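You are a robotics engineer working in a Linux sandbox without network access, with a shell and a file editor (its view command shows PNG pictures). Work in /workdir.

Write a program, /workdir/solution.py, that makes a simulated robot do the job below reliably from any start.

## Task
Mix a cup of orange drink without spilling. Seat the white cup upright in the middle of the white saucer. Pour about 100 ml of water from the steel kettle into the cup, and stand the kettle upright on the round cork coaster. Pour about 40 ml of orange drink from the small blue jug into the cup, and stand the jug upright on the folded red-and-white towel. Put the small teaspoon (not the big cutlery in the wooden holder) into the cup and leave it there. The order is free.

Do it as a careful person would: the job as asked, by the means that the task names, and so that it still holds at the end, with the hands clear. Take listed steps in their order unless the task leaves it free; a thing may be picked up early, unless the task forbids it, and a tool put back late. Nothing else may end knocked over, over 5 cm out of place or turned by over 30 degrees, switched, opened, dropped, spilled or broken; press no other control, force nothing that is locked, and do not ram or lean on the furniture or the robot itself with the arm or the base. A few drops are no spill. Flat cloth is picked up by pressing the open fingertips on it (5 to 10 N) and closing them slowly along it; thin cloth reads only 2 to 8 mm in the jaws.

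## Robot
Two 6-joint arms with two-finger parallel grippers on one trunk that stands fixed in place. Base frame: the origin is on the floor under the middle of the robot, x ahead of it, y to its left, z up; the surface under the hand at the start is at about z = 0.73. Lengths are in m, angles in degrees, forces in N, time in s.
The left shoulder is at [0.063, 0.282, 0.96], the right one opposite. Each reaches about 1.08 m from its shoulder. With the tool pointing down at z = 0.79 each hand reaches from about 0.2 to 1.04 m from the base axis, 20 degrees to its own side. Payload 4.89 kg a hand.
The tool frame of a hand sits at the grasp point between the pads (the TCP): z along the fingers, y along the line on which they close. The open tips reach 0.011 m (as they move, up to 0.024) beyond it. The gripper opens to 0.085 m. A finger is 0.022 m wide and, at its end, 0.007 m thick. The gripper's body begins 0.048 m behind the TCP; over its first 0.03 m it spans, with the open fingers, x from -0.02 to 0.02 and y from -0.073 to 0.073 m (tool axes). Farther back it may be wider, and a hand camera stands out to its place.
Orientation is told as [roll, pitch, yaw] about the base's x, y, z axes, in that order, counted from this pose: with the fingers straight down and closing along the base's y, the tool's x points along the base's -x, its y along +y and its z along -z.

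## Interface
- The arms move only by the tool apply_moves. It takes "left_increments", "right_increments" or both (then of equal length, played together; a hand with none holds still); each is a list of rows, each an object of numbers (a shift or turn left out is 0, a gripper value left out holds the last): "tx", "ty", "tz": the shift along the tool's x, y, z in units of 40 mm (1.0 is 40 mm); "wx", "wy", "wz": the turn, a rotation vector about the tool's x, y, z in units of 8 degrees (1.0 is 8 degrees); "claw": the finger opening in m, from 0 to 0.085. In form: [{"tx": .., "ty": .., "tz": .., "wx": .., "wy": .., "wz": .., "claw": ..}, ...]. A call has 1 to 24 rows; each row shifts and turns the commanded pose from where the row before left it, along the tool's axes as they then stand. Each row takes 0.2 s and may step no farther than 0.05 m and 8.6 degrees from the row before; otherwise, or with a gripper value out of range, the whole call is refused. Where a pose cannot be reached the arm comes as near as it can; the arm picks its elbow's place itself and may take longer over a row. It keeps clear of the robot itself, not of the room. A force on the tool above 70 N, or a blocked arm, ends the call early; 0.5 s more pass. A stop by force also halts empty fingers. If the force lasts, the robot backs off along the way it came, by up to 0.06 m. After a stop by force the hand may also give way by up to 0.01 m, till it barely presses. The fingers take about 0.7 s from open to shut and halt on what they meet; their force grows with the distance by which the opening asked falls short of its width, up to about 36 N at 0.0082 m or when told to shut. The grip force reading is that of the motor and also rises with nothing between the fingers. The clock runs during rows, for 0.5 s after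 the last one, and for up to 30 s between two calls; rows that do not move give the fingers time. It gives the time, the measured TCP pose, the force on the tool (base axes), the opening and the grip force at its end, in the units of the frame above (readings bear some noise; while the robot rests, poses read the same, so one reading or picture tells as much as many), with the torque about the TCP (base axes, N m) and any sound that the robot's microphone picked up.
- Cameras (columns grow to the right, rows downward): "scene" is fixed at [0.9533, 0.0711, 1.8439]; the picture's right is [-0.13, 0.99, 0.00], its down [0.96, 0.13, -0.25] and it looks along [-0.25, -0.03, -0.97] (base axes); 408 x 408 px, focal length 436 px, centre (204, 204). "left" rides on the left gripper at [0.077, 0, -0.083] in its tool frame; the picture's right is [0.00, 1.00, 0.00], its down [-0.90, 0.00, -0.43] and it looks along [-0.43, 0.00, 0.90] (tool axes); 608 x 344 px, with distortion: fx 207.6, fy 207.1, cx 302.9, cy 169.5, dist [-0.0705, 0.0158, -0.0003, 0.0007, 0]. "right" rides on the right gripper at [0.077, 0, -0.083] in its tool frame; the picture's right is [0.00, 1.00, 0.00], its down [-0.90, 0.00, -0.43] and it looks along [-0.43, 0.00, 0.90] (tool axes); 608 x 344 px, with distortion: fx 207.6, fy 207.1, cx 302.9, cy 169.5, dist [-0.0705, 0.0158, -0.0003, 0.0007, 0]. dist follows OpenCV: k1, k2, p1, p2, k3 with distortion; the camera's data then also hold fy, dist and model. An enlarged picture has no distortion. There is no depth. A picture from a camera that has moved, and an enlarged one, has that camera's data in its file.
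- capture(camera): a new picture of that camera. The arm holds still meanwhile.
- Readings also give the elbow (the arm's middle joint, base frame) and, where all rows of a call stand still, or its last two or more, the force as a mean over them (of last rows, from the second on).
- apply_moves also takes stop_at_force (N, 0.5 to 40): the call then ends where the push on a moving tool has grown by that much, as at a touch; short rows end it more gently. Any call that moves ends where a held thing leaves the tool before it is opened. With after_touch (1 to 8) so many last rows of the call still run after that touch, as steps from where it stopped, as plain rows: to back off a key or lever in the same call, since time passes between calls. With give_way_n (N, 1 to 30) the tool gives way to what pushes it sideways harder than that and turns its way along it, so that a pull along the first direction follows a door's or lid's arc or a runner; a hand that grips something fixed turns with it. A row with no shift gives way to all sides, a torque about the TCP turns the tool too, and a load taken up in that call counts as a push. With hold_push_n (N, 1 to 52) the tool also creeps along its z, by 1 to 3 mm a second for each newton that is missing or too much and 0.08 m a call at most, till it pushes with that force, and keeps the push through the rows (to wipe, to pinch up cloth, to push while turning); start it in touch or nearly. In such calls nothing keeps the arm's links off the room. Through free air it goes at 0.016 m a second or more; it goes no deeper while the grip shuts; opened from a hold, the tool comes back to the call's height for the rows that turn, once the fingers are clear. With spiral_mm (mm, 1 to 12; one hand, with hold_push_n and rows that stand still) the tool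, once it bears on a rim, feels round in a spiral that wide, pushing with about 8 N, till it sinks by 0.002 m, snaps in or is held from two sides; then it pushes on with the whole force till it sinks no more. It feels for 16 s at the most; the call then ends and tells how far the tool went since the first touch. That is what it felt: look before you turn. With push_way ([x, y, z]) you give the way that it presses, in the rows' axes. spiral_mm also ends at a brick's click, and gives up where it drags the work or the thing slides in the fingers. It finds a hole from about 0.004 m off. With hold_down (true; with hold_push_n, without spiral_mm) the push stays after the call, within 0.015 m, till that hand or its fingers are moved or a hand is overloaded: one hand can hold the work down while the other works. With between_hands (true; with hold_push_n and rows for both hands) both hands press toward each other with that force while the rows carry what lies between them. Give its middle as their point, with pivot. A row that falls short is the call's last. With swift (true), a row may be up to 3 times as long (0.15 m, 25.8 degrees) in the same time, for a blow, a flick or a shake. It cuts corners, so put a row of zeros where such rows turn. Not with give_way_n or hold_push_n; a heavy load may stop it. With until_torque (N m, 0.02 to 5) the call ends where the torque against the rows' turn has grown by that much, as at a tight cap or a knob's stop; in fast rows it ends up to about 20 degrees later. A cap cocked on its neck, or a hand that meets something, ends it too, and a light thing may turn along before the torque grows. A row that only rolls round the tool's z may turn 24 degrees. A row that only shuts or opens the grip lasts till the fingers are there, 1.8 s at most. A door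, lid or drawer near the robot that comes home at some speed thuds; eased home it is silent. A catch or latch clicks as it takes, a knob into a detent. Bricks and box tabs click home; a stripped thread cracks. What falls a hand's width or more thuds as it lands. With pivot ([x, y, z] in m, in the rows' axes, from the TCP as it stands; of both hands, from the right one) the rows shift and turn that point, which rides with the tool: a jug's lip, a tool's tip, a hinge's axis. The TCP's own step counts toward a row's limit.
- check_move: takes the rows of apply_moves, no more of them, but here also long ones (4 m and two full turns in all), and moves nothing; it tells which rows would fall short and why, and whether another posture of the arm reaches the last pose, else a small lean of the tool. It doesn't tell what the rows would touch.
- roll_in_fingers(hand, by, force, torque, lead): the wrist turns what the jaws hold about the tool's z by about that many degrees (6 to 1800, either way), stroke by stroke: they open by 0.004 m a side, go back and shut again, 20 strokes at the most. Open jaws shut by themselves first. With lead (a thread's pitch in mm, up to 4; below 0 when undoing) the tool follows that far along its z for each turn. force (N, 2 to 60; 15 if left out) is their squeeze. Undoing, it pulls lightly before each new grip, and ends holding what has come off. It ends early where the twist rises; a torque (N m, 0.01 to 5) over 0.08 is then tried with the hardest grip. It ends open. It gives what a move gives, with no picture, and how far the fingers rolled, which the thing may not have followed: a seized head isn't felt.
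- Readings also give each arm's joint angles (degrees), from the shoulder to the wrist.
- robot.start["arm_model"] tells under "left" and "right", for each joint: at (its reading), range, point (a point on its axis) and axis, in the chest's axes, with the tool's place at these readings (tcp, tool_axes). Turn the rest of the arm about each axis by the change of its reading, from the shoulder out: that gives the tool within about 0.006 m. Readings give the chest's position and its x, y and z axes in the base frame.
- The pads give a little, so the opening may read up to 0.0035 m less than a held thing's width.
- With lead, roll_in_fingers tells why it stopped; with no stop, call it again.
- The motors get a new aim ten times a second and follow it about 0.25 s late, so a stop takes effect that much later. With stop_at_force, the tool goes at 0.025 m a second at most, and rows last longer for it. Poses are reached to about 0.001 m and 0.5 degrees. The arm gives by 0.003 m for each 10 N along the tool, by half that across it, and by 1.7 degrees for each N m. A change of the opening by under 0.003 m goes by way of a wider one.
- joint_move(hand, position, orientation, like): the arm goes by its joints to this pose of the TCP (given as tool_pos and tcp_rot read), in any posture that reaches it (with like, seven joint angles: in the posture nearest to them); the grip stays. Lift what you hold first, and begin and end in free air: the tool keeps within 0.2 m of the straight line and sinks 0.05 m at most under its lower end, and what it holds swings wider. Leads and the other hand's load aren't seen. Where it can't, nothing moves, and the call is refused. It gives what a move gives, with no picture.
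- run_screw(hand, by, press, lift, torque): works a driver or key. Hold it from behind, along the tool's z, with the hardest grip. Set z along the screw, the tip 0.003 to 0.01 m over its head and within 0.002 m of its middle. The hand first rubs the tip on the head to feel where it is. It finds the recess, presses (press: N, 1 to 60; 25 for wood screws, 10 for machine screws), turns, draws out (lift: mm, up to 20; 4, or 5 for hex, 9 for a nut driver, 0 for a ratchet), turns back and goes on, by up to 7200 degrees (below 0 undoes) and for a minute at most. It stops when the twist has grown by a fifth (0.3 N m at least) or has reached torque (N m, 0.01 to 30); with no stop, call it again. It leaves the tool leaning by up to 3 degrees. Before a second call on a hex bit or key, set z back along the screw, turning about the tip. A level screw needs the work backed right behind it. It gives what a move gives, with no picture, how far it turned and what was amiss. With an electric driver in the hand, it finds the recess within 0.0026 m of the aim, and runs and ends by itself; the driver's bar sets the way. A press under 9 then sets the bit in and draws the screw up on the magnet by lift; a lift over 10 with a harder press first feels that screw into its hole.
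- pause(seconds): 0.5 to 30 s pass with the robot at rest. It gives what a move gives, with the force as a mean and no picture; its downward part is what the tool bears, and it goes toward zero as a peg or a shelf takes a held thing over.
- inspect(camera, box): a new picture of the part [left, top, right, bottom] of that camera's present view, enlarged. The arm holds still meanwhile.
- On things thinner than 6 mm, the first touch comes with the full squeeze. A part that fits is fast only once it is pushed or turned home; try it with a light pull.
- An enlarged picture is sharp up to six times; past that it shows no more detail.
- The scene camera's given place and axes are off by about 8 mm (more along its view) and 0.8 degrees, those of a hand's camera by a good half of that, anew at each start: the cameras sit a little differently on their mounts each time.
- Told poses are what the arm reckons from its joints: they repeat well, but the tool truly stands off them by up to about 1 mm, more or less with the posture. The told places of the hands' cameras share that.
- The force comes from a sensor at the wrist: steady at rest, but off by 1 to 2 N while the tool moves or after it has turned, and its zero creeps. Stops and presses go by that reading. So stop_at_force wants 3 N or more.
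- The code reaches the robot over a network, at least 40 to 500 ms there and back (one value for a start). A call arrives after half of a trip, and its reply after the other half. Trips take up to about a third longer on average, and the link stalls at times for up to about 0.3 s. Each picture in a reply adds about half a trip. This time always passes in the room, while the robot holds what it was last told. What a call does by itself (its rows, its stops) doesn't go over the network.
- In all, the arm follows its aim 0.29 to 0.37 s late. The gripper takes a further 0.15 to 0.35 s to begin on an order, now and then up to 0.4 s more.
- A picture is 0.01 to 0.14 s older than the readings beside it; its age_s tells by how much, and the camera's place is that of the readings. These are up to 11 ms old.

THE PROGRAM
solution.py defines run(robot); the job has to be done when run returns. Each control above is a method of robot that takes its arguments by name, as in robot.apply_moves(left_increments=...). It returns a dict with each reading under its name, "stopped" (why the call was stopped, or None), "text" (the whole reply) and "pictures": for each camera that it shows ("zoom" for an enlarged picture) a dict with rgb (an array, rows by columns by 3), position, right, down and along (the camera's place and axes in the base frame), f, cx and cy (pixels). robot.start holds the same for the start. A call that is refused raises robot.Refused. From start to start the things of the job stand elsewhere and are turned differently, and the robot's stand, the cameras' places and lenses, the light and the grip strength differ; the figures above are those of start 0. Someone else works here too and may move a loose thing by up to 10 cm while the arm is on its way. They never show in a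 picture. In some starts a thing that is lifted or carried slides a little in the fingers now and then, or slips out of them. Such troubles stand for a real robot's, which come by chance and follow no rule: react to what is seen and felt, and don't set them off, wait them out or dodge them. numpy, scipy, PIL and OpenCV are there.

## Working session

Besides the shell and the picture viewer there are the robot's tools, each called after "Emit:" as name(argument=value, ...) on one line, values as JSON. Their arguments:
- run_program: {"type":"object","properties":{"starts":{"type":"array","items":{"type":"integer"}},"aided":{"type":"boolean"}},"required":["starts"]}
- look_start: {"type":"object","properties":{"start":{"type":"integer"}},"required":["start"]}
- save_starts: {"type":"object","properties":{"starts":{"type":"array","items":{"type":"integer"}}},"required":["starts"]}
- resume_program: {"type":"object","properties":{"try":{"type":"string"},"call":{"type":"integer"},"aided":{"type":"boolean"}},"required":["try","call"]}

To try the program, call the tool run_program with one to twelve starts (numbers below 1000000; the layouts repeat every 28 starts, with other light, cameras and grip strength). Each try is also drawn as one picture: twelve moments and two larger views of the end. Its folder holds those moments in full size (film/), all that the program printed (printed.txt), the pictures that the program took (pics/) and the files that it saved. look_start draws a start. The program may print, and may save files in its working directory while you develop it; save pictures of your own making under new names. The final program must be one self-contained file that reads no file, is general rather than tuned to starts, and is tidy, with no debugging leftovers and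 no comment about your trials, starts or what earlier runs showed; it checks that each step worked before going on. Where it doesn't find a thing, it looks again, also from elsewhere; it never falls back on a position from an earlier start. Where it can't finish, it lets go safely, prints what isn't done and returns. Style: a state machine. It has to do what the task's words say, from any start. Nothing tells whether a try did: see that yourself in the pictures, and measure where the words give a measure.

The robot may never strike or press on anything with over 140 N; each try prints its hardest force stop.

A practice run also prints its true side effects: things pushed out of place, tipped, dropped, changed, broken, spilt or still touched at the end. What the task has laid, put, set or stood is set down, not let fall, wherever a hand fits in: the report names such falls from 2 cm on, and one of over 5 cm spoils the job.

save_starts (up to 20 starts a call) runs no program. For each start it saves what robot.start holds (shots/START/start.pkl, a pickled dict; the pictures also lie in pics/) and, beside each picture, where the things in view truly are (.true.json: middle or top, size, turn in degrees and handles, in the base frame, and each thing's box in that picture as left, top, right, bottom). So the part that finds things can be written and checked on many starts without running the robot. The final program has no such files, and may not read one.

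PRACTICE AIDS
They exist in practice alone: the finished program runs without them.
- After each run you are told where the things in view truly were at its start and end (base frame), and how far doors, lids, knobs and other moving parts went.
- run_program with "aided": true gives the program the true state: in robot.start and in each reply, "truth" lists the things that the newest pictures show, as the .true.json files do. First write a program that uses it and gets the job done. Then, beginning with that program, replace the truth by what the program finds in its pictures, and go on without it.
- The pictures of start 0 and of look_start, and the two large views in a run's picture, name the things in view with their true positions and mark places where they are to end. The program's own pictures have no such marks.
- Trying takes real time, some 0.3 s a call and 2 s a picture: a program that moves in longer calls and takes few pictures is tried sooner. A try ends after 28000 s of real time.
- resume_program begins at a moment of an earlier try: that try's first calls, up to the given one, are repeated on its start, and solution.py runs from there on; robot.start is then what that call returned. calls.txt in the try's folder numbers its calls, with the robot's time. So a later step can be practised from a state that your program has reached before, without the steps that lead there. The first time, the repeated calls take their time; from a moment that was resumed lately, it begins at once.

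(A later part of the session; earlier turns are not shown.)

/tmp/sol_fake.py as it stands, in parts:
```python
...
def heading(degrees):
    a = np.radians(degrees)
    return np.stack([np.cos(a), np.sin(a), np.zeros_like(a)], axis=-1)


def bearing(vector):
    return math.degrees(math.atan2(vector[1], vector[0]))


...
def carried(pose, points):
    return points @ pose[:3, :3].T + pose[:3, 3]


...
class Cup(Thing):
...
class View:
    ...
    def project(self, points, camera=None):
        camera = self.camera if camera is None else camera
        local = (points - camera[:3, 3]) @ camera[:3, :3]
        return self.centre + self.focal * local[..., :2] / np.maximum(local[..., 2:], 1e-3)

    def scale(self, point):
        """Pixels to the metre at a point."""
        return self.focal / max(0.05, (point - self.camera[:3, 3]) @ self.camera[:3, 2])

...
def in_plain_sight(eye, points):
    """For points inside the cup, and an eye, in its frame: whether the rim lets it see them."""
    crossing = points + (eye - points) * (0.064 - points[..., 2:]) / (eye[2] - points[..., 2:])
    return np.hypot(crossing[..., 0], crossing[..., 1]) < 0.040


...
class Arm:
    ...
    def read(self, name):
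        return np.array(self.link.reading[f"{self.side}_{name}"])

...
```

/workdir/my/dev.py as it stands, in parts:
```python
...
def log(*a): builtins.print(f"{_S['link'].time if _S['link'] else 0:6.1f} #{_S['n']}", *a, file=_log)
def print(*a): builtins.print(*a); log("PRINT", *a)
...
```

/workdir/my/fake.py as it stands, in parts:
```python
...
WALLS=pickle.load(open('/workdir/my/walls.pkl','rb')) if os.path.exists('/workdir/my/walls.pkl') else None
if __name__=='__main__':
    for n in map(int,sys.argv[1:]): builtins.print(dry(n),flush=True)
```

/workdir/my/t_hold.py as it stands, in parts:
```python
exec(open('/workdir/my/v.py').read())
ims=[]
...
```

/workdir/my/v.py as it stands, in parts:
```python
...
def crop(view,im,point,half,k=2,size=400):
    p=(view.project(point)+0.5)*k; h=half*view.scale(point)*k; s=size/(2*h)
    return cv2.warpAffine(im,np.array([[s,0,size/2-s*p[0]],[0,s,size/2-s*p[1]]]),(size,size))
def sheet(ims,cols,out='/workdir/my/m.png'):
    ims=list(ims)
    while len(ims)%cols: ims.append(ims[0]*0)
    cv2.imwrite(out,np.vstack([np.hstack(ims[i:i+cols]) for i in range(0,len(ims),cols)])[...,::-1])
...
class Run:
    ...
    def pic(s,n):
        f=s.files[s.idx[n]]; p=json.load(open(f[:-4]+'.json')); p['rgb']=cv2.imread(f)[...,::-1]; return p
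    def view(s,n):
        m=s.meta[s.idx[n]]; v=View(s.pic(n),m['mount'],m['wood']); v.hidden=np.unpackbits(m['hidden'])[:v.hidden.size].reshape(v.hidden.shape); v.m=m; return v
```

```bash
cd /workdir; cut -c1-170 runs/016_start5/log.txt | sed -n '1,400p' | grep -v "^ *$" | awk 'NR<260' | cut -c1-150
```

```text
   0.0 #0 survey ======== real 0
  49.4 #22 survey wall 1.097 missing []
    cup [0.573 0.178 0.73 ] y-90 t0.0 err[ 4 -2  0] dy-0.5 true_t0.0
    jug [0.553 0.021 0.73 ] y24 t0.0 err[3 1 0] dy-0.2 true_t0.0
    kettle [ 0.929 -0.184  0.73 ] y110 t0.0 err[ 2 -1  1] dy-0.4 true_t0.0
    teaspoon [0.501 0.263 0.73 ] y178 t0.0 err[ 5 -2  0] dy-2.1 true_t0.0
    cutlery holder [0.987 0.146 0.73 ] y88 t0.0
    saucer [0.731 0.156 0.73 ] y5 t0.0 err[ 4 -1  0]
    towel [ 0.574 -0.342  0.73 ] y71 t0.0 err[-1 -2  0]
    coaster [ 0.67  -0.123  0.73 ] y0 t0.0 err[ 2 -2  0]
  49.4 #22 calibrate ======== real 101
  88.7 #31 calibrate left 1.0 [ 4.088  0.319 12.16 ] saucer [0.727 0.156 0.73 ] y4 t0.0 err[ 0 -1 -6]
 109.8 #41 calibrate right 1.0 [-2.86  -1.875 -1.53 ] saucer [0.727 0.157 0.73 ] y5 t0.0 err[ 0  0 -6]
 109.8 #41 seat_cup ======== real 179
 119.1 #44 spot True 0.96 0.99 cup [0.569 0.179 0.73 ] y-90 t0.0 err[ 0 -1  0] dy-0.2 true_t0.0
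 119.1 #44 spot True 0.48 1.0 saucer [0.728 0.156 0.73 ] y-1 t0.0 err[ 1 -1 -6]
 124.9 #47 glance True rim0.81 cup [0.568 0.178 0.73 ] y-90 t0.0 err[-1 -2  0] dy-0.2 true_t0.0
 129.8 #49 take left w0.0056 F[-0.6 -0.2  0.1] z[-0.06  -0.103 -0.993] cup [0.568 0.178 0.73 ] y-90 t0.0 err[0 1 0] dy-3.2 true_t1.0
 137.2 #52 spot True 0.49 0.96 saucer [0.727 0.157 0.73 ] y-0 t0.0 err[ 0  0 -6]
 143.3 #55 STOP stopped in row 14 (left hand): the force on the tool changed by as much as was asked; the commanded pose now lies on the row's line, a
 143.3 #55 lower touch True dz [ 1.375 -0.553  0.38 ] F[-0.3  0.  -1.6] w0.0056 cup [0.729 0.156 0.735] y-90 t0.3 err[-1  0 -1] dy-3.2 true_t0.0
 155.6 #60 spot True 0.74 rim0.91 cup [0.729 0.154 0.735] y-90 t0.0 err[ 0 -2  0] dy-3.2 true_t0.0
 155.6 #60 spot True 0.56 0.99 saucer [0.727 0.156 0.73 ] y-0 t0.0 err[ 0 -1 -6]
 155.6 #60 pour_drink ======== real 253
 159.7 #62 spot True 0.83 0.9 jug [0.55 0.02 0.73] y24 t0.0 err[0 0 0] dy0.4 true_t0.0
 177.5 #65 glance True 0.68 jug [0.55 0.02 0.73] y24 t0.0 err[0 0 0] dy0.3 true_t0.0
 183.9 #67 take left w0.0703 F[-0.1  0.  -0.1] z[-0.305 -0.    -0.952] jug [0.55 0.02 0.73] y24 t0.0 err[0 0 0] dy0.3 true_t0.0
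 197.8 #69 find_rim rim0.93 cup [0.729 0.158 0.735] y-90 t0.0 err[0 2 0] dy-3.2 true_t0.0
 207.1 #72 track True 0.73 jug [0.608 0.154 0.766] y178 t17.9 err[-1 -2  2] dy-1.8 true_t18.0 w0.07
 209.7 #74 track True 0.75 jug [0.615 0.158 0.789] y-179 t28.9 err[-2  0  1] dy-1.0 true_t29.0 w0.07
 212.2 #76 track True 0.81 jug [0.617 0.16  0.804] y-180 t39.8 err[-1 -1  1] dy-1.6 true_t40.0 w0.07
 212.2 #77 find_rim rim0.87 cup [0.729 0.159 0.735] y-90 t0.0 err[0 3 0] dy-3.2 true_t0.0
 212.2 #77 dose az 0 eye [-0.001 -0.331  0.342]
 212.2 #78 gauge 0.0 ml rim0.87
 212.2 #78 tip 2.5
 214.5 #80 track True 0.77 jug [0.614 0.159 0.804] y-180 t42.2 err[-2  0  0] dy-1.7 true_t42.0 w0.07
 214.5 #81 gauge 0.0 ml rim0.86
 214.5 #81 tip 2.5
 216.6 #83 track True 0.78 jug [0.613 0.158 0.804] y-180 t44.8 err[-1 -1  1] dy-1.9 true_t45.0 w0.07
 216.6 #84 gauge 0.0 ml rim0.84
 216.6 #84 tip 2.5
 218.6 #86 track True 0.75 jug [0.612 0.158 0.804] y180 t47.1 err[-2  0  1] dy-2.0 true_t47.0 w0.07
 218.6 #87 gauge 0.0 ml rim0.85
 218.6 #87 tip 2.5
 220.7 #89 track True 0.73 jug [0.609 0.158 0.808] y180 t49.9 err[-1 -2  1] dy-2.0 true_t50.0 w0.07
 220.7 #90 gauge 0.0 ml rim0.85
 220.7 #90 tip 2.5
 222.7 #92 track True 0.77 jug [0.608 0.159 0.806] y-180 t52.5 err[-2 -2  0] dy-2.9 true_t52.0 w0.07
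 222.7 #93 gauge 0.0 ml rim0.86
 222.7 #93 tip 2.5
 224.7 #95 track True 0.77 jug [0.606 0.159 0.809] y180 t54.9 err[-2 -2 -1] dy-3.2 true_t54.0 w0.07
 224.7 #96 gauge 0.0 ml rim0.85
 224.7 #96 tip 2.5
 226.7 #98 track True 0.79 jug [0.605 0.159 0.812] y180 t57.8 err[-2 -2  0] dy-3.4 true_t57.0 w0.07
 226.7 #99 gauge 0.0 ml rim0.85
 226.7 #99 tip 2.5
 228.7 #101 track True 0.67 jug [0.603 0.16  0.814] y174 t62.7 err[ -5 -11  -3] dy-8.5 true_t59.0 w0.07
 228.7 #102 gauge 2.1 ml rim0.78
 228.7 #102 tip 2.5
 231.0 #104 track True 0.64 jug [0.6   0.172 0.821] y168 t70.8 err[-12 -22  -8] dy-15.2 true_t62.0 w0.07
 231.0 #105 gauge 1.2 ml rim0.81
 231.0 #105 tip 2.5
 233.2 #107 track True 0.7 jug [0.607 0.185 0.83 ] y166 t73.9 err[-13 -26  -8] dy-17.3 true_t64.0 w0.07
 233.2 #108 gauge 26.4 ml rim0.89
 233.2 #108 tip -12.5
 238.6 #111 gauge 33.2 ml rim0.89
 238.6 #111 tip 7.5
 240.7 #112 tip 1.1
 241.8 #114 track True 0.69 jug [0.609 0.189 0.824] y166 t69.9 err[-12 -26  -8] dy-17.1 true_t60.0 w0.07
 241.8 #115 gauge 33.2 ml rim0.89
 241.8 #115 tip 1.0
 243.4 #117 track True 0.71 jug [0.608 0.189 0.824] y166 t71.0 err[-12 -27  -7] dy-16.9 true_t62.0 w0.07
 243.4 #118 gauge 33.3 ml rim0.89
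 243.4 #118 tip 1.0
 245.0 #120 track True 0.72 jug [0.608 0.188 0.826] y166 t71.6 err[-12 -27  -7] dy-17.3 true_t62.0 w0.07
 245.0 #121 gauge 33.3 ml rim0.90
 245.0 #121 tip 1.0
 246.7 #123 track True 0.7 jug [0.607 0.19  0.828] y165 t73.0 err[-13 -28  -7] dy-17.6 true_t63.0 w0.07
 246.7 #124 gauge 33.8 ml rim0.89
 246.7 #124 tip 0.8
 248.3 #126 track True 0.7 jug [0.609 0.191 0.83 ] y165 t74.0 err[-14 -28  -7] dy-18.0 true_t64.0 w0.07
 248.3 #127 gauge 39.6 ml rim0.89
 248.3 #127 tip -12.5
 253.7 #130 gauge 38.4 ml rim0.90
 262.1 #133 track True 0.62 jug [0.618 0.152 0.77 ] y-178 t15.0 err[  1 -17   3] dy-8.1 true_t14.0 w0.07
 262.1 #133 PRINT The cup holds 38 ml of drink.
 262.1 #133 park_jug ======== real 718
 272.0 #136 spot True 0.66 0.58 towel [ 0.577 -0.338  0.73 ] y70 t0.0 err[2 2 0]
 273.2 #138 track True 0.57 jug [ 0.582 -0.333  0.778] y-179 t2.5 err[ -4 -12  18] dy-9.8 true_t10.0 w0.07
 278.4 #140 STOP stopped in row 14 (left hand): the force on the tool changed by as much as was asked; the commanded pose now lies on the row's line, 
 278.4 #140 lower touch True dz [ 0.572 -0.094  6.074] F[ 0.2 -0.6 -1.5] w0.07 jug [ 0.576 -0.34   0.752] y-178 t0.3 err[  0 -14  12] dy-10.2 true_t7.
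 295.6 #146 spot True 0.95 0.88 jug [ 0.574 -0.34   0.746] y-169 t0.0 err[-2 -1 -1] dy0.2 true_t0.0
 295.6 #146 spot False 0.63 0.39 towel [ 0.576 -0.34   0.73 ] y70 t0.0 err[1 0 0]
 295.6 #146 pour_water ======== real 786
 299.0 #148 spot True 0.76 0.83 kettle [ 0.927 -0.182  0.73 ] y110 t0.0 err[1 1 1] dy0.2 true_t0.0
 318.8 #153 glance False 0.5 kettle [ 0.927 -0.182  0.73 ] y110 t0.0 err[1 1 1] dy0.2 true_t0.0
 318.8 #153 PRINT pour_water: the kettle has gone from in front of the hand
 318.8 #153 recover ======== real 831
 327.1 #155 survey ======== real 845
 378.2 #176 survey wall 1.097 missing []
    cup [0.729 0.155 0.735] y-90 t0.0 err[ 0 -1  0] dy-3.2 true_t0.0
    jug [ 0.574 -0.34   0.746] y13 t0.0 err[-2 -1 -1] dy-178.2 true_t0.0
    kettle [ 0.928 -0.183  0.73 ] y110 t0.0 err[1 1 1] dy0.1 true_t0.0
    teaspoon [0.496 0.267 0.73 ] y179 t0.0 err[0 2 0] dy-1.4 true_t0.0
    cutlery holder [0.991 0.158 0.73 ] y88 t0.0
    saucer [0.727 0.157 0.73 ] y0 t0.0 err[0 0 0]
    towel [ 0.573 -0.34   0.73 ] y71 t0.0 err[-2  0  0]
    coaster [ 0.669 -0.12   0.73 ] y-0 t0.0 err[1 1 0]
 378.2 #176 pour_water ======== real 973
 407.7 #178 spot True 0.75 0.83 kettle [ 0.927 -0.182  0.73 ] y110 t0.0 err[0 1 1] dy0.2 true_t0.0
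 425.2 #183 glance False 0.49 kettle [ 0.927 -0.182  0.73 ] y110 t0.0 err[0 1 1] dy0.2 true_t0.0
 425.2 #183 PRINT pour_water: the kettle has gone from in front of the hand
 425.2 #183 recover ======== real 1051
 433.6 #185 survey ======== real 1064
 480.3 #206 survey wall 1.103 missing []
    cup [0.729 0.155 0.735] y-90 t0.0 err[ 0 -1  0] dy-3.2 true_t0.0
    jug [ 0.574 -0.34   0.746] y-170 t0.0 err[-2 -1 -1] dy-1.4 true_t0.0
    kettle [ 0.928 -0.183  0.73 ] y110 t0.0 err[2 1 1] dy0.1 true_t0.0
    teaspoon [0.496 0.266 0.73 ] y179 t0.0 err[0 1 0] dy-0.8 true_t0.0
    cutlery holder [0.991 0.159 0.73 ] y88 t0.0
    saucer [0.727 0.157 0.73 ] y1 t0.0 err[0 0 0]
    towel [ 0.574 -0.34   0.73 ] y72 t0.0 err[-1  0  0]
    coaster [ 0.669 -0.12   0.73 ] y0 t0.0 err[1 1 0]
 480.3 #206 pour_water ======== real 1171
 504.1 #208 spot True 0.76 0.82 kettle [ 0.927 -0.182  0.73 ] y110 t0.0 err[0 1 1] dy0.2 true_t0.0
 521.3 #213 glance True 0.5 kettle [ 0.934 -0.179  0.73 ] y113 t0.0 err[7 4 1] dy3.0 true_t0.0
 527.7 #215 take right w0.0288 F[ 0.1 -3.2 -0.3] z[-0. -1. -0.] kettle [ 0.934 -0.179  0.73 ] y113 t0.0 err[12  4  1] dy3.0 true_t0.0
 535.2 #217 find_rim rim0.91 cup [0.729 0.154 0.735] y-90 t0.0 err[ 0 -2  0] dy-3.2 true_t0.0
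 542.5 #220 track True 0.45 kettle [0.551 0.16  0.762] y-178 t4.9 err[-3 29 24] dy7.0 true_t8.4 w0.0344
 546.3 #222 track True 0.72 kettle [0.518 0.14  0.771] y173 t27.3 err[ 0 -1  2] dy-0.2 true_t27.0 w0.0347
 550.6 #224 track True 0.8 kettle [0.519 0.148 0.811] y179 t45.4 err[-1 -4  0] dy-0.8 true_t45.5 w0.0356
 550.6 #225 find_rim rim0.95 cup [0.729 0.155 0.735] y-90 t0.0 err[ 0 -1  0] dy-3.2 true_t0.0
 550.6 #225 dose az 0 eye [0.142 0.248 0.387]
 550.6 #226 gauge 36.6 ml rim0.95
 550.6 #226 tip 1.5
 552.8 #228 track True 0.78 kettle [0.521 0.156 0.814] y179 t46.5 err[ 0 -3  1] dy-0.6 true_t47.4 w0.0356
 552.8 #229 gauge 36.7 ml rim0.93
 552.8 #229 tip 1.5
 554.6 #231 track True 0.79 kettle [0.52  0.155 0.819] y180 t47.8 err[-1 -5  0] dy-1.1 true_t48.1 w0.0356
 554.6 #232 gauge 36.5 ml rim0.95
 554.6 #232 tip 1.5
 556.4 #234 track True 0.8 kettle [0.524 0.156 0.816] y-180 t47.6 err[ 1 -3  2] dy-0.6 true_t48.9 w0.0344
 556.4 #235 gauge 36.5 ml rim0.95
 556.4 #235 tip 1.5
 558.2 #237 track True 0.8 kettle [0.52  0.153 0.818] y180 t48.5 err[-1 -5  0] dy-0.9 true_t48.9 w0.0339
 558.2 #238 gauge 36.5 ml rim0.96
 558.2 #238 tip 1.5
 560.0 #240 track True 0.78 kettle [0.522 0.156 0.818] y-180 t48.4 err[ 0 -5  1] dy-1.1 true_t49.3 w0.0328
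 560.0 #241 gauge 36.4 ml rim0.96
 560.0 #241 tip 1.5
 561.8 #243 track True 0.78 kettle [0.527 0.156 0.817] y-179 t46.9 err[ 0 -4  1] dy-0.6 true_t47.7 w0.0308
 561.8 #244 gauge 36.6 ml rim0.96
 561.8 #244 tip 1.5
 563.6 #246 track True 0.8 kettle [0.521 0.153 0.817] y-179 t47.8 err[-1 -5  0] dy-1.0 true_t48.1 w0.0305
 563.6 #247 gauge 36.6 ml rim0.95
 563.6 #247 tip 1.5
 565.4 #249 track True 0.8 kettle [0.523 0.154 0.817] y-179 t47.8 err[ 0 -4  2] dy-0.7 true_t48.8 w0.0297
 565.4 #250 gauge 36.5 ml rim0.96
 565.4 #250 tip 1.5
 567.2 #252 track True 0.78 kettle [0.521 0.153 0.818] y-179 t48.3 err[ 0 -3  1] dy-0.6 true_t48.9 w0.0291
 567.2 #253 gauge 36.6 ml rim0.94
 567.2 #253 tip 1.5
 569.0 #255 track True 0.79 kettle [0.521 0.154 0.818] y-179 t49.1 err[ 0 -4  1] dy-0.9 true_t49.6 w0.0283
 569.0 #256 gauge 36.5 ml rim0.95
 569.0 #256 tip 1.5
 570.9 #258 track True 0.81 kettle [0.521 0.151 0.819] y-179 t49.1 err[ 0 -4 -1] dy-0.9 true_t49.3 w0.028
 570.9 #259 gauge 36.5 ml rim0.94
 570.9 #259 tip 1.5
 572.8 #261 track True 0.78 kettle [0.521 0.154 0.818] y-178 t49.3 err[-1 -3  0] dy-0.6 true_t49.6 w0.0272
 572.8 #262 gauge 36.4 ml rim0.94
 572.8 #262 tip 1.5
 574.5 #264 track True 0.79 kettle [0.521 0.151 0.817] y-178 t49.3 err[ 0 -5 -1] dy-0.6 true_t49.8 w0.0269
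 574.5 #265 gauge 36.4 ml rim0.94
 574.5 #265 tip 1.5
 576.3 #267 track True 0.77 kettle [0.519 0.152 0.818] y-178 t49.8 err[ 1 -4  1] dy-0.7 true_t51.2 w0.0263
 576.3 #268 gauge 36.5 ml rim0.94
 576.3 #268 tip 1.5
 578.1 #270 track True 0.79 kettle [0.515 0.152 0.822] y-179 t51.7 err[-1 -5  0] dy-1.0 true_t51.9 w0.0263
 578.1 #271 gauge 36.6 ml rim0.94
 578.1 #271 tip 1.5
 580.0 #273 track True 0.78 kettle [0.515 0.154 0.822] y-179 t53.2 err[ 0 -4  1] dy-1.0 true_t53.8 w0.026
 580.0 #274 gauge 36.5 ml rim0.93
 580.0 #274 tip 1.5
 581.8 #276 track True 0.75 kettle [0.513 0.152 0.821] y-179 t54.7 err[ 0 -5  0] dy-1.1 true_t55.0 w0.026
 581.8 #277 gauge 36.7 ml rim0.93
 581.8 #277 tip 1.5
 583.6 #279 track True 0.75 kettle [0.512 0.153 0.826] y-179 t56.2 err[ 1 -4  1] dy-1.0 true_t56.6 w0.026
 583.6 #280 gauge 36.7 ml rim0.93
 583.6 #280 tip 1.5
 585.4 #282 track True 0.73 kettle [0.511 0.151 0.826] y-179 t57.6 err[-1 -3  0] dy-0.6 true_t57.8 w0.026
 585.4 #283 gauge 36.4 ml rim0.91
 585.4 #283 tip 1.5
 587.4 #285 track True 0.75 kettle [0.511 0.151 0.827] y-179 t58.8 err[-1 -5 -1] dy-0.7 true_t59.0 w0.026
 587.4 #286 gauge 36.6 ml rim0.92
 587.4 #286 tip 1.5
 589.4 #288 track True 0.72 kettle [0.509 0.153 0.828] y-179 t60.6 err[-1 -5 -1] dy-0.7 true_t60.6 w0.026
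 589.4 #289 gauge 36.7 ml rim0.93
 589.4 #289 tip 1.5
 591.2 #291 track True 0.73 kettle [0.511 0.152 0.83 ] y-179 t61.6 err[-1 -5  0] dy-0.7 true_t61.8 w0.026
 591.2 #292 gauge 36.5 ml rim0.90
 591.2 #292 tip 1.5
 593.3 #294 track True 0.69 kettle [0.508 0.153 0.83 ] y-179 t63.5 err[-1 -5 -1] dy-0.5 true_t63.4 w0.026
 593.3 #295 gauge 36.6 ml rim0.92
 593.3 #295 tip 1.5
 595.1 #297 track True 0.73 kettle [0.508 0.154 0.833] y-180 t65.1 err[ 0 -5 -1] dy-0.7 true_t65.0 w0.026
 595.1 #298 gauge 0.6 ml rim0.91
 595.1 #298 tip 1.5
 597.0 #300 track True 0.74 kettle [0.511 0.154 0.831] y-179 t65.7 err[ 0 -3  0] dy-0.5 true_t65.7 w0.026
 597.0 #301 gauge 0.5 ml rim0.94
 597.0 #301 tip 1.5
 599.7 #303 track True 0.71 kettle [0.51  0.153 0.836] y-179 t67.0 err[-1 -2  0] dy-0.4 true_t66.3 w0.026
 599.7 #304 gauge 4.1 ml rim0.91
 599.7 #304 tip 1.5
 601.5 #306 track True 0.75 kettle [0.509 0.152 0.834] y-179 t68.4 err[ 0 -2  0] dy-0.4 true_t67.8 w0.026
 601.5 #307 gauge 0.0 ml rim0.94
 601.5 #307 tip 1.5
 604.1 #309 track True 0.73 kettle [0.509 0.153 0.835] y-180 t69.7 err[ 1 -3  1] dy-0.7 true_t69.5 w0.026
 604.1 #310 gauge 0.0 ml rim0.91
 604.1 #310 tip 1.5
 605.9 #312 track True 0.74 kettle [0.508 0.151 0.837] y-178 t71.3 err[-1 -2 -1] dy-0.6 true_t70.4 w0.026
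 605.9 #313 gauge 0.0 ml rim0.91
 605.9 #313 tip 1.5
 607.7 #315 track True 0.77 kettle [0.517 0.132 0.836] y-172 t70.7 err[-1 -3 -1] dy-0.4 true_t69.7 w0.0269
 607.7 #316 gauge 0.0 ml rim0.90
 607.7 #316 tip 1.5
 609.7 #318 track True 0.73 kettle [0.517 0.115 0.837] y-172 t71.2 err[ 1 -2  2] dy-0.3 true_t70.5 w0.028
 609.7 #319 gauge 0.0 ml rim0.88
 609.7 #319 tip 1.5
 611.6 #321 track True 0.76 kettle [0.513 0.115 0.835] y-173 t71.5 err[-1 -4 -1] dy-0.8 true_t70.8 w0.028
 611.6 #322 gauge 0.0 ml rim0.89
 611.6 #322 tip 1.5
 613.8 #324 track True 0.78 kettle [0.51  0.127 0.841] y-173 t73.0 err[-1 -2 -1] dy-0.1 true_t72.4 w0.028
 613.8 #325 gauge 0.0 ml rim0.90
 613.8 #325 tip 1.5
 615.5 #327 track True 0.76 kettle [0.513 0.127 0.847] y-173 t74.5 err[ 0 -2  0] dy-0.2 true_t74.0 w0.028
 615.5 #328 gauge 0.0 ml rim0.90
 615.5 #328 tip 1.5
 617.3 #330 track True 0.79 kettle [0.513 0.128 0.851] y-173 t75.9 err[ 1 -3  0] dy-0.2 true_t75.5 w0.028
 617.3 #331 gauge 0.0 ml rim0.87
 617.3 #331 tip 1.5
 619.1 #333 track True 0.78 kettle [0.514 0.126 0.855] y-173 t77.1 err[ 1 -3  0] dy-0.5 true_t77.1 w0.0283
 619.1 #334 gauge 0.0 ml rim0.91
 619.1 #334 tip 1.5
 620.9 #336 track True 0.77 kettle [0.515 0.126 0.859] y-173 t77.9 err[ 0 -3  0] dy-0.4 true_t77.7 w0.0283
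 620.9 #337 gauge 0.0 ml rim0.93
 620.9 #337 tip 1.5
 622.7 #339 track True 0.75 kettle [0.515 0.126 0.862] y-173 t79.1 err[ 0 -3  0] dy-0.4 true_t78.7 w0.0288
 622.7 #340 gauge 0.0 ml rim0.94
 622.7 #340 tip 1.5
 624.4 #342 track True 0.73 kettle [0.516 0.129 0.867] y-173 t80.3 err[ 1 -3  0] dy-0.6 true_t80.3 w0.0288
 624.4 #343 gauge 0.0 ml rim0.95
 624.4 #343 tip 1.5
 626.2 #345 track True 0.72 kettle [0.517 0.127 0.872] y-173 t81.8 err[ 0 -3  0] dy-0.6 true_t81.3 w0.0288
 626.2 #346 gauge 0.0 ml rim0.94
 626.2 #346 tip 1.5
 628.1 #348 track True 0.72 kettle [0.518 0.128 0.876] y-173 t82.9 err[ 2 -3  0] dy-0.7 true_t83.0 w0.0291
 628.1 #349 gauge 0.0 ml rim0.94
 628.1 #349 tip 1.5
 629.8 #351 track True 0.68 kettle [0.519 0.128 0.88 ] y-173 t84.3 err[ 1 -1  0] dy-0.2 true_t84.0 w0.0291
```

```bash
cd /workdir; cat > my/t_w1.py <<'E'
exec(open('/workdir/my/v.py').read())
R=Run('016_start5')
ns=[n for n in R.idx if 295<=n<=352 and (n-295)%3==0]
ims=[]
for n in ns:
    v=R.view(n); P=v.m['poses']['cup'][0]
    im=R.pic(n)['rgb'].copy()
    c=crop(v,im,carried(P,Z*0.045),0.056,k=1,size=380); cv2.putText(c,str(n),(4,16),0,0.6,(255,255,0),2); ims.append(c)
sheet(ims,5)
print(R.pic(295)['rgb'].shape, v.scale(P[:3,3]))
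E
python my/t_w1.py; sed -n '260,330p' runs/016_start5/log.txt | cut -c1-150
```

```text
(346, 608, 3) 2586.0441538364557
 629.8 #352 gauge 240.3 ml rim0.94
 629.8 #352 tip -7.5
 635.0 #355 gauge 0.0 ml rim0.94
 635.0 #355 tip 4.5
 637.0 #356 tip 1.5
 638.3 #358 track True 0.76 kettle [0.519 0.127 0.875] y-173 t82.7 err[ 1 -2  1] dy-0.3 true_t82.5 w0.0297
 638.3 #359 gauge 240.0 ml rim0.93
 638.3 #359 tip -7.5
 643.5 #362 gauge 0.4 ml rim0.92
 643.5 #362 tip 4.5
 645.4 #363 tip 1.5
 646.9 #365 track True 0.74 kettle [0.516 0.129 0.871] y-173 t81.6 err[ 0 -2  0] dy-0.1 true_t80.9 w0.0297
 646.9 #366 gauge 240.2 ml rim0.92
 646.9 #366 tip -7.5
 652.0 #369 gauge 0.5 ml rim0.93
 652.0 #369 tip 4.5
 664.6 #373 track False 0.4 kettle [0.566 0.154 0.765] y180 t0.1 err[ -2 -18  34] dy-5.8 true_t8.9 w0.0269
 664.6 #373 PRINT The cup holds -38 ml of water.
 664.6 #373 PRINT pour_water: too little water came out
 664.6 #373 recover ======== real 3202
 676.8 #377 STOP stopped in row 17 (right hand): the force on the tool changed by as much as was asked; the commanded pose now lies on the row's line,
 676.8 #377 lower touch True dz [ 1.966 -4.374  7.596] F[ 0.1  1.4 -1.6] w0.028 kettle [ 0.936 -0.184  0.738] y113 t2.1 err[-4  1 10] dy-1.7 true_t0.0
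 695.0 #382 survey ======== real 3519
 742.1 #403 survey wall 1.103 missing ['saucer']
    cup [0.73  0.155 0.735] y-90 t0.0 err[ 1 -1  0] dy-3.2 true_t0.0
    jug [ 0.574 -0.34   0.746] y6 t0.0 err[-2 -1 -1] dy174.5 true_t0.0
    kettle [ 0.937 -0.179  0.73 ] y116 t0.0 err[2 1 1] dy0.6 true_t0.0
    teaspoon [0.496 0.266 0.73 ] y179 t0.0 err[0 1 0] dy-1.2 true_t0.0
    cutlery holder [0.993 0.164 0.73 ] y89 t0.0
    saucer [0.727 0.157 0.73 ] y1 t0.0 err[0 0 0]
    towel [ 0.573 -0.34   0.73 ] y71 t0.0 err[-2  0  0]
    coaster [ 0.695 -0.218  0.73 ] y-10 t0.0 err[1 0 0]
 742.1 #403 pour_water ======== real 4172
 766.4 #405 spot True 0.76 0.82 kettle [ 0.937 -0.178  0.73 ] y116 t0.0 err[1 1 1] dy0.7 true_t0.0
 783.8 #410 glance False 0.5 kettle [ 0.937 -0.178  0.73 ] y116 t0.0 err[1 1 1] dy0.7 true_t0.0
 783.8 #410 PRINT pour_water: the kettle has gone from in front of the hand
 783.8 #410 recover ======== real 4657
 791.9 #412 survey ======== real 4744
 839.3 #433 survey wall 1.097 missing ['saucer']
    cup [0.73  0.155 0.735] y-90 t0.0 err[ 1 -1  0] dy-3.2 true_t0.0
    jug [ 0.574 -0.34   0.746] y-172 t0.0 err[-2 -1 -1] dy-2.9 true_t0.0
    kettle [ 0.937 -0.179  0.73 ] y116 t0.0 err[2 0 1] dy0.5 true_t0.0
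    teaspoon [0.495 0.266 0.73 ] y178 t0.0 err[-1  1  0] dy-1.5 true_t0.0
    cutlery holder [0.993 0.156 0.73 ] y88 t0.0
    saucer [0.727 0.157 0.73 ] y1 t0.0 err[0 0 0]
    towel [ 0.574 -0.341  0.73 ] y72 t0.0 err[-1 -1  0]
    coaster [ 0.695 -0.219  0.73 ] y-11 t0.0 err[ 1 -1  0]
 839.3 #433 pour_water ======== real 5364
 864.5 #435 spot True 0.76 0.81 kettle [ 0.937 -0.178  0.73 ] y116 t0.0 err[1 1 1] dy0.6 true_t0.0
 882.1 #440 glance False 0.49 kettle [ 0.937 -0.178  0.73 ] y116 t0.0 err[1 1 1] dy0.6 true_t0.0
 882.1 #440 PRINT pour_water: the kettle has gone from in front of the hand
 882.1 #440 recover ======== real 5817
 890.3 #442 survey ======== real 5893
 937.3 #463 survey wall 1.103 missing ['saucer']
    cup [0.73  0.155 0.735] y-90 t0.0 err[ 1 -1  0] dy-3.2 true_t0.0
    jug [ 0.574 -0.34   0.746] y-170 t0.0 err[-2  0 -1] dy-1.0 true_t0.0
    kettle [ 0.938 -0.178  0.73 ] y116 t0.0 err[2 1 1] dy0.7 true_t0.0
    teaspoon [0.495 0.267 0.73 ] y178 t0.0 err[-1  2  0] dy-2.0 true_t0.0
    cutlery holder [0.992 0.156 0.73 ] y87 t0.0
    saucer [0.727 0.157 0.73 ] y1 t0.0 err[0 0 0]
    towel [ 0.574 -0.339  0.73 ] y72 t0.0 err[-1  1  0]
    coaster [ 0.695 -0.218  0.73 ] y-10 t0.0 err[1 0 0]
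 937.3 #463 park_kettle ======== real 6410
 962.0 #465 spot True 0.76 0.83 kettle [ 0.937 -0.178  0.73 ] y116 t0.0 err[1 1 1] dy0.6 true_t0.0
 962.0 #465 spot False 0.0 0.0 coaster [ 0.695 -0.218  0.73 ] y-10 t0.0 err[1 0 0]
 976.3 #470 glance True 0.5 kettle [ 0.944 -0.174  0.73 ] y119 t0.0 err[8 5 1] dy3.8 true_t0.0
 983.0 #472 take right w0.0283 F[ 0.4 -0.6  0.2] z[-0. -1. -0.] kettle [ 0.944 -0.174  0.73 ] y119 t0.0 err[14  4  1] dy3.8 true_t0.0
 992.0 #475 spot True 0.86 0.61 coaster [ 0.695 -0.216  0.73 ] y4 t0.0 err[1 2 0]
 994.3 #477 track True 0.66 kettle [ 0.683 -0.208  0.761] y115 t4.0 err[1 2 2] dy-0.1 true_t3.9 w0.0311
1000.6 #479 STOP stopped in row 18 (right hand): the force on the tool changed by as much as was asked; the commanded pose now lies on the row's line,
1000.6 #479 lower touch True dz [ 0.945 -4.273  1.967] F[-0.5 -0.5 -4.8] w0.0288 kettle [ 0.696 -0.222  0.738] y119 t1.9 err[-2 -3 -7] dy-0.7 true_t5.
```

View /workdir/my/m.png

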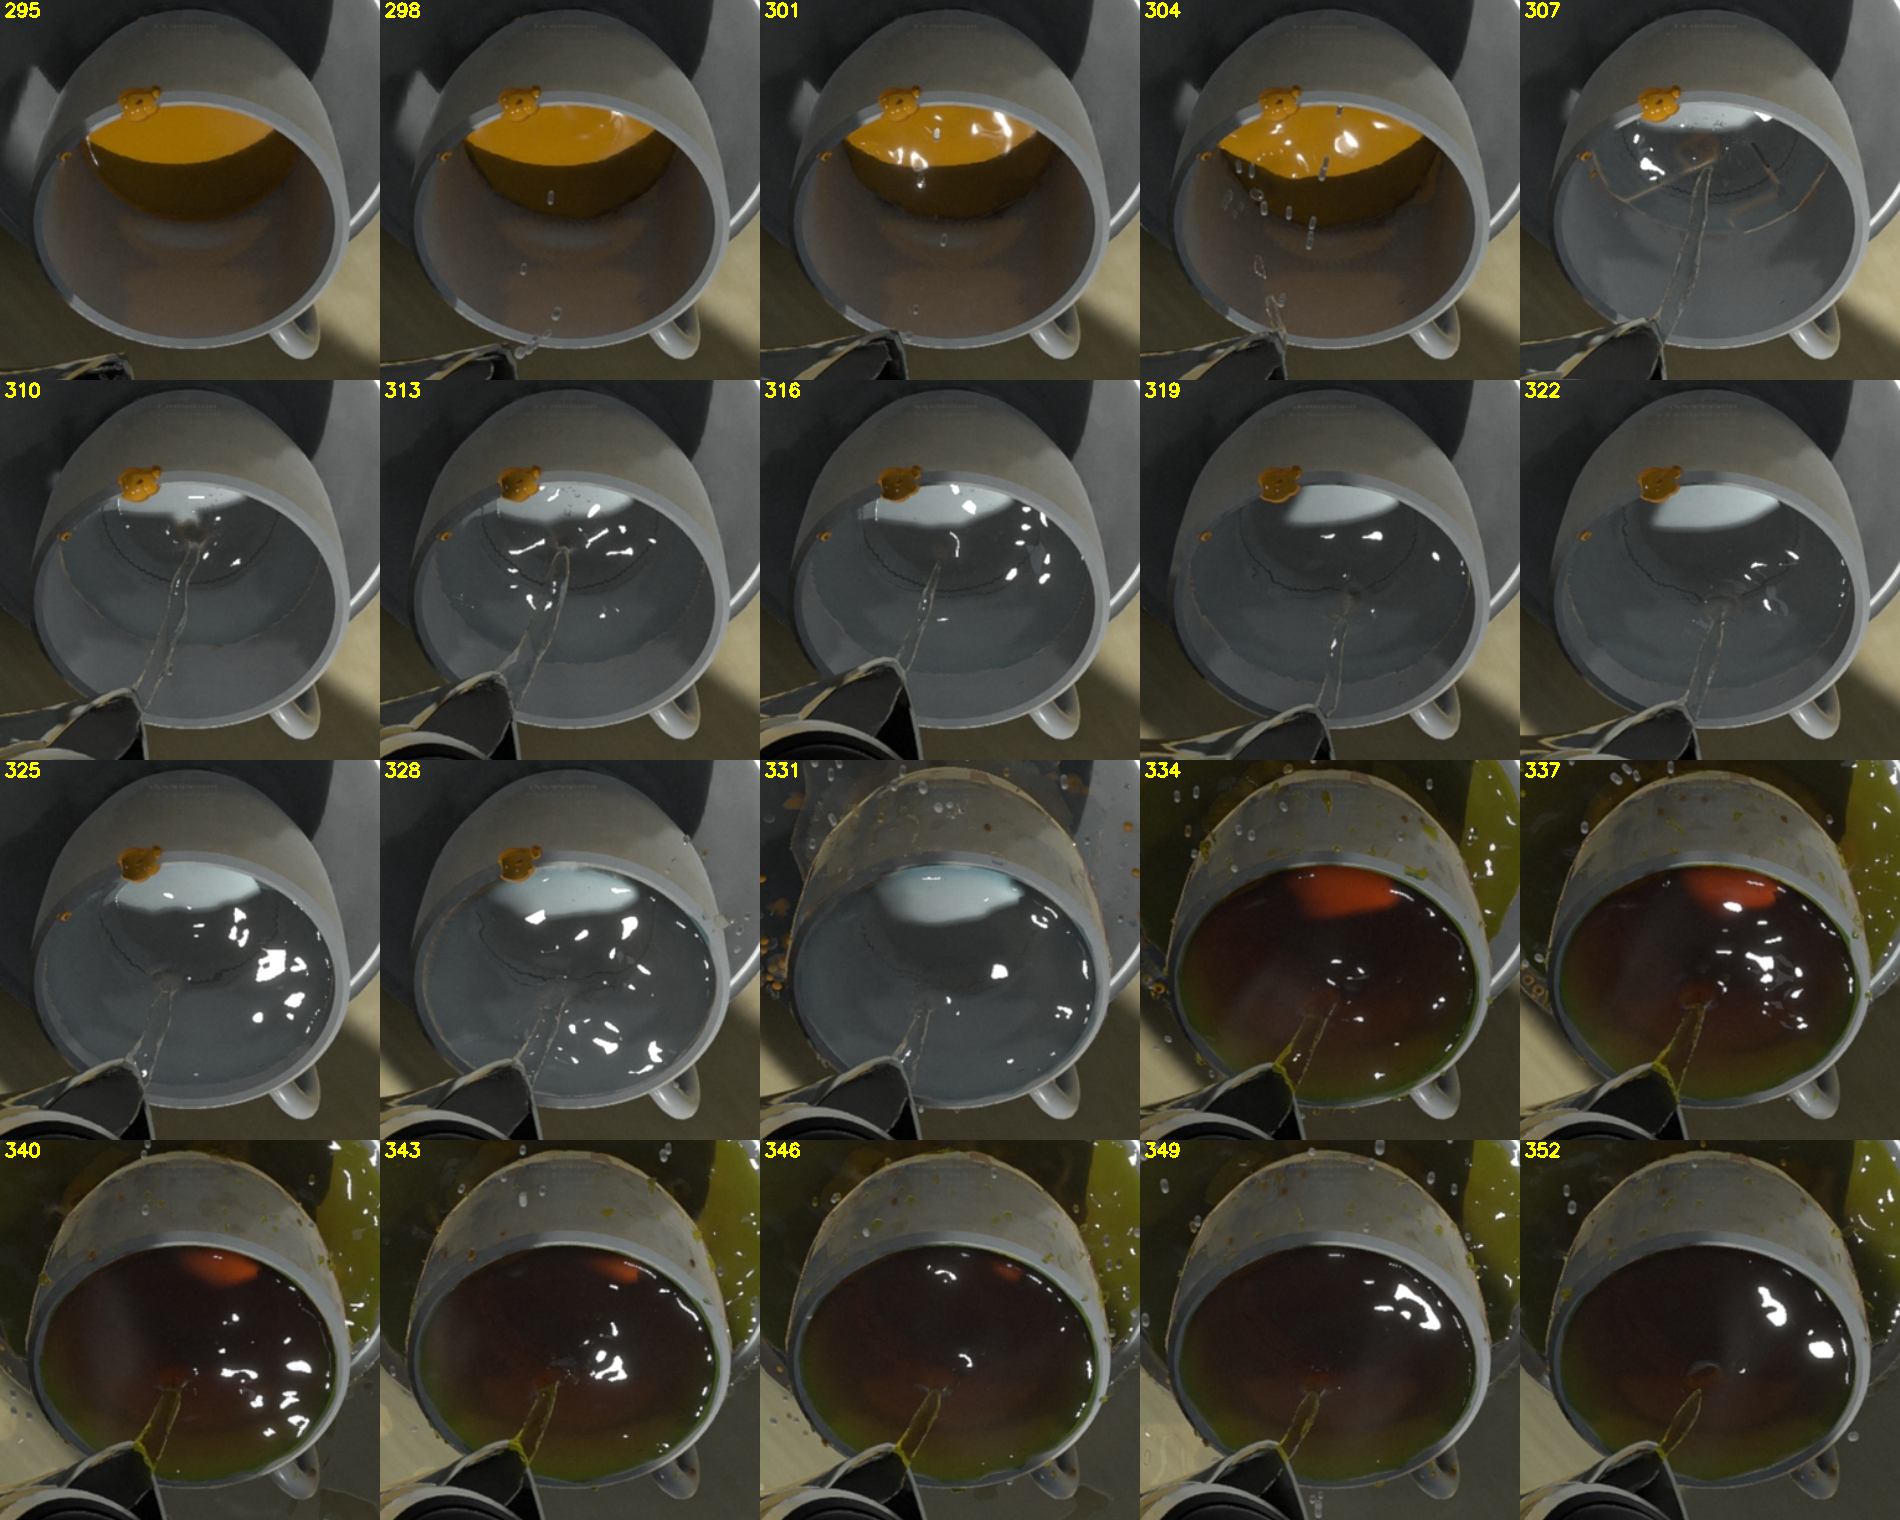

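```bash
cd /workdir; cat > my/t_w2.py <<'E'
exec(open('/workdir/my/v.py').read())
def unroll(v,P,half=80):
    eye=carried(np.linalg.inv(P),v.camera[:3,3])
    az=bearing(-eye)+np.arange(-half,half+.1,1.0)
    hs=np.arange(0.063,0.006,-0.00025); rs=np.interp(hs,Cup.inside[:,1],Cup.inside[:,0])
    pts=heading(az)*rs[:,None,None]+Z*hs[:,None,None]
    c=cv2.remap(v.colour,v.project(carried(P,pts)).astype(np.float32),None,cv2.INTER_LINEAR)
    return c,in_plain_sight(eye,pts),hs
def show(c,ok):
    L=np.log(c+0.01); 
    g=lambda x,s:np.repeat(np.clip(128+(x-np.median(x[ok]))*s,0,255)[...,None],3,2).astype(np.uint8)
    a=np.clip(c*300,0,255).astype(np.uint8)
    out=[a,g(L[...,0]-L[...,1],1200),g(L[...,0]-L[...,2],1200),g(L.mean(2),400)]
    return np.vstack([o*ok[...,None] for o in out])
if __name__=='__main__':
    R=Run('016_start5'); ims=[]
    for n in range(295,329,3):
        v=R.view(n); c,ok,hs=unroll(v,v.m['poses']['cup'][0]); ims.append(show(c,ok))
    sheet(ims,12)
E
python my/t_w2.py; ls runs/008_start22/*.pkl runs/012_start1/*.pkl
```

```text
runs/008_start22/full.pkl
runs/008_start22/p0.pkl
runs/008_start22/p1.pkl
runs/008_start22/p2.pkl
runs/008_start22/p3.pkl
runs/008_start22/p4.pkl
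runs/008_start22/p5.pkl
runs/008_start22/p6.pkl
runs/008_start22/p7.pkl
runs/008_start22/p8.pkl
runs/008_start22/q2.pkl
runs/008_start22/q3.pkl
runs/008_start22/q4.pkl
runs/008_start22/q5.pkl
runs/008_start22/q6.pkl
runs/008_start22/q7.pkl
runs/008_start22/q8.pkl
runs/008_start22/wide.pkl
runs/012_start1/full.pkl
runs/012_start1/p50.pkl
runs/012_start1/p53.pkl
runs/012_start1/p56.pkl
runs/012_start1/p59.pkl
runs/012_start1/p62.pkl
runs/012_start1/p65.pkl
runs/012_start1/q50.pkl
runs/012_start1/q53.pkl
runs/012_start1/q56.pkl
runs/012_start1/q59.pkl
runs/012_start1/q62.pkl
runs/012_start1/q65.pkl
```

View /workdir/my/m.png

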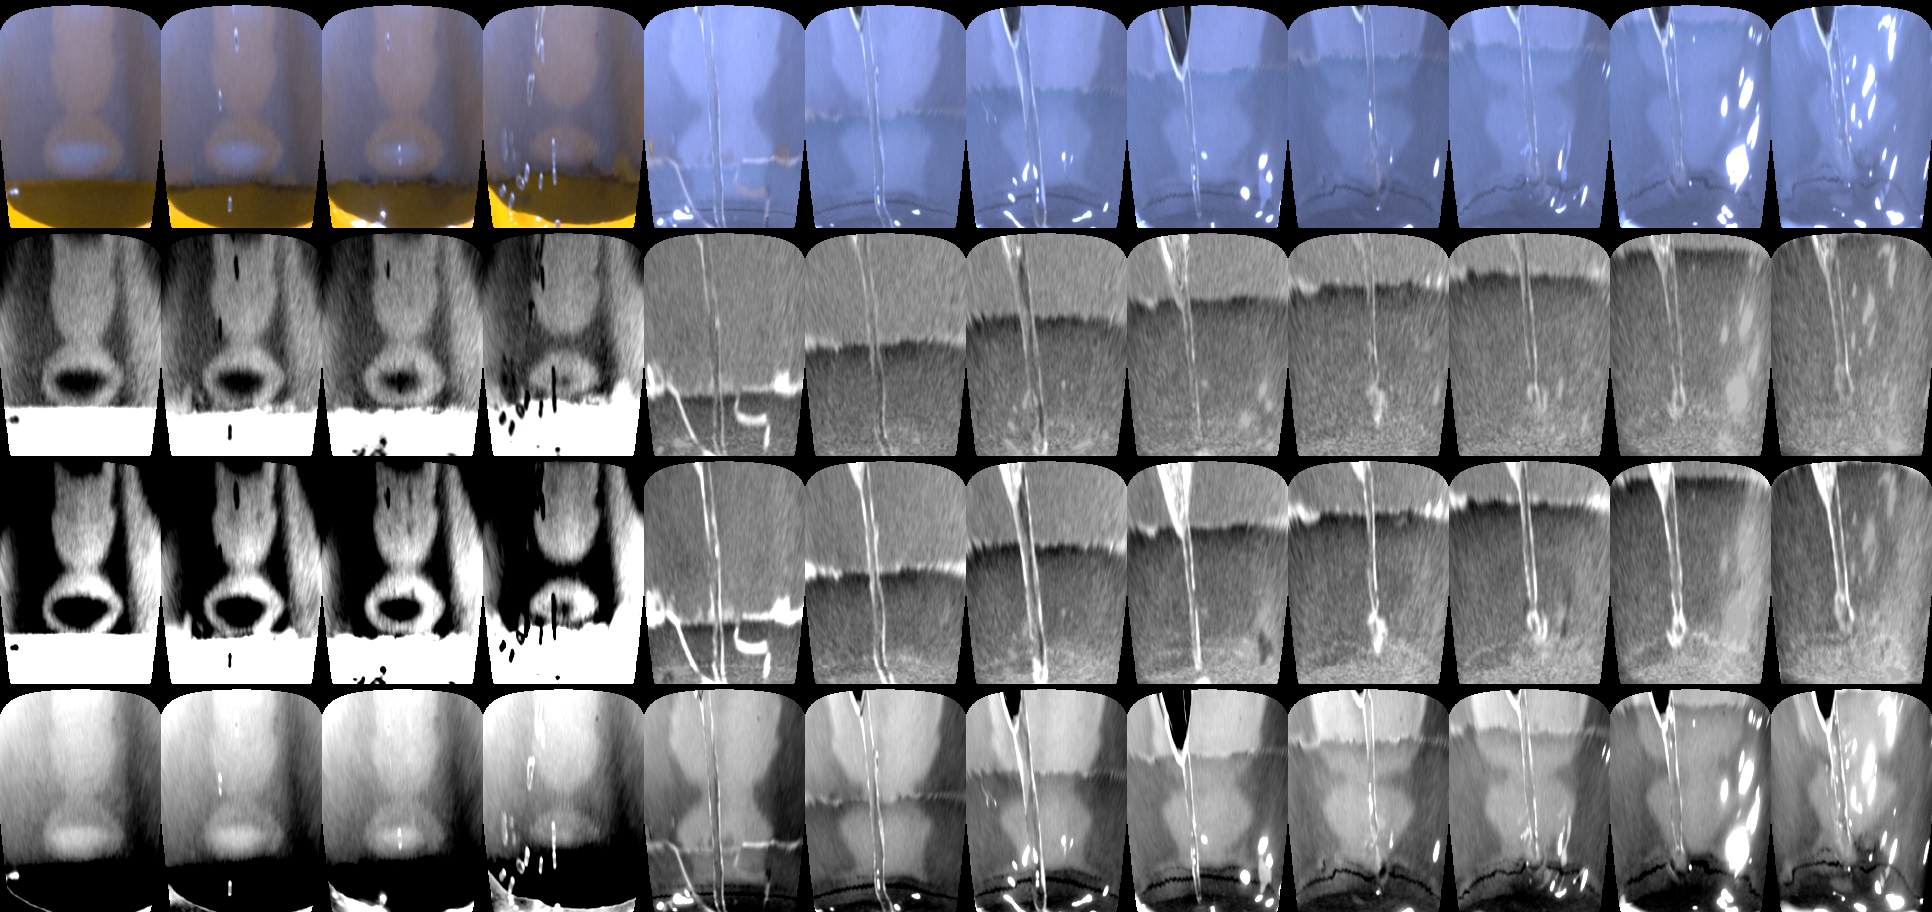

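```bash
cd /workdir; sed -n '331,400p' runs/016_start5/log.txt | cut -c1-170; cat runs/016_start5/printed.txt | tail -30 | cut -c1-400; tail -5 runs/016_start0/log.txt | cut -c1-200; grep -n "glance\|spot" runs/016_start0/log.txt | head -20 | cut -c1-150
```

```text
1021.9 #486 spot True 0.82 0.68 kettle [ 0.699 -0.216  0.736] y120 t0.0 err[ 5 16 -5] dy0.6 true_t4.6
1021.9 #486 spot False 0.14 0.0 coaster [ 0.695 -0.217  0.73 ] y-3 t0.0 err[ 0  1 -1]
1021.9 #486 add_spoon ======== real 7179
1031.3 #489 spot True 0.71 rim1.00 cup [0.728 0.155 0.735] y-90 t0.0 err[-2 -1  0] dy-3.2 true_t0.0
1035.2 #491 spot True 0.69 0.64 teaspoon [0.497 0.265 0.73 ] y180 t0.0 err[1 0 0] dy-0.4 true_t0.0
1039.5 #494 glance True 0.74 teaspoon [0.496 0.265 0.73 ] y180 t0.0 err[0 0 0] dy-0.1 true_t0.0
1045.2 #496 take left w0.0084 F[-0.2 -0.1  1.1] z[-0. -0. -1.] teaspoon [0.496 0.265 0.73 ] y180 t0.0 err[ 0  0 -1] dy-0.1 true_t3.0
1055.7 #499 lower touch False dz [ 0.179  0.106 -0.287] F[-0.2 -0.2 -0.2] w0.0084 teaspoon [0.765 0.155 0.788] y-180 t46.1 err[1 1 0] dy0.1 true_t45.0
1063.1 #503 spot True 0.71 rim0.98 cup [0.73  0.155 0.735] y-90 t0.0 err[ 1 -1  0] dy-3.2 true_t0.0
1063.1 #503 finish ======== real 7617
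1071.5 #504 PRINT Not done: pour the water
The cup holds 38 ml of drink.
pour_water: the kettle has gone from in front of the hand
pour_water: the kettle has gone from in front of the hand
The cup holds -38 ml of water.
pour_water: too little water came out
pour_water: the kettle has gone from in front of the hand
pour_water: the kettle has gone from in front of the hand
Not done: pour the water
  File "solution.py", line 1395, in dose
    rate, time = max(0.0, (level - before) / (self.link.time - time)), self.link.time
                          ~~~~~~~~~~~~~~~~~^~~~~~~~~~~~~~~~~~~~~~~~~
ZeroDivisionError: float division by zero

15: 137.2 #45 spot True 0.96 1.0 cup [0.639 0.228 0.73 ] y-161 t0.0 err[1 0 0] dy0.3 true_t0.0
16: 137.2 #45 spot False 0.44 0.12 saucer [0.856 0.222 0.73 ] y15 t0.0 err[ 1  0 -6]
17: 142.9 #48 glance False rim0.24 cup [0.639 0.228 0.73 ] y-161 t0.0 err[ 70 -21   0] dy4.3 true_t0.0
31: 234.1 #73 spot True 0.94 1.0 cup [0.57  0.248 0.73 ] y-164 t0.0 err[ 1 -1  0] dy0.8 true_t0.0
32: 234.1 #73 spot False 0.2 0.26 saucer [0.858 0.222 0.73 ] y-1 t0.0 err[ 3  0 -6]
33: 239.1 #76 glance True rim0.78 cup [0.571 0.249 0.73 ] y-164 t0.0 err[2 0 0] dy0.8 true_t0.0
35: 254.5 #81 spot True 0.51 0.98 saucer [0.856 0.222 0.73 ] y0 t0.0 err[ 1  0 -6]
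38: 273.4 #88 spot True 0.68 rim0.89 cup [0.858 0.218 0.735] y-164 t0.0 err[ 1 -1  0] dy2.8 true_t0.0
39: 273.4 #88 spot True 0.55 0.99 saucer [0.857 0.222 0.73 ] y1 t0.0 err[ 2  0 -6]
41: 284.3 #91 spot True 0.81 0.92 jug [ 0.556 -0.021  0.73 ] y82 t0.0 err[1 1 0] dy-0.1 true_t0.0
42: 300.4 #95 glance True 0.6 jug [ 0.554 -0.021  0.73 ] y81 t0.0 err[0 1 0] dy-0.6 true_t0.0
```

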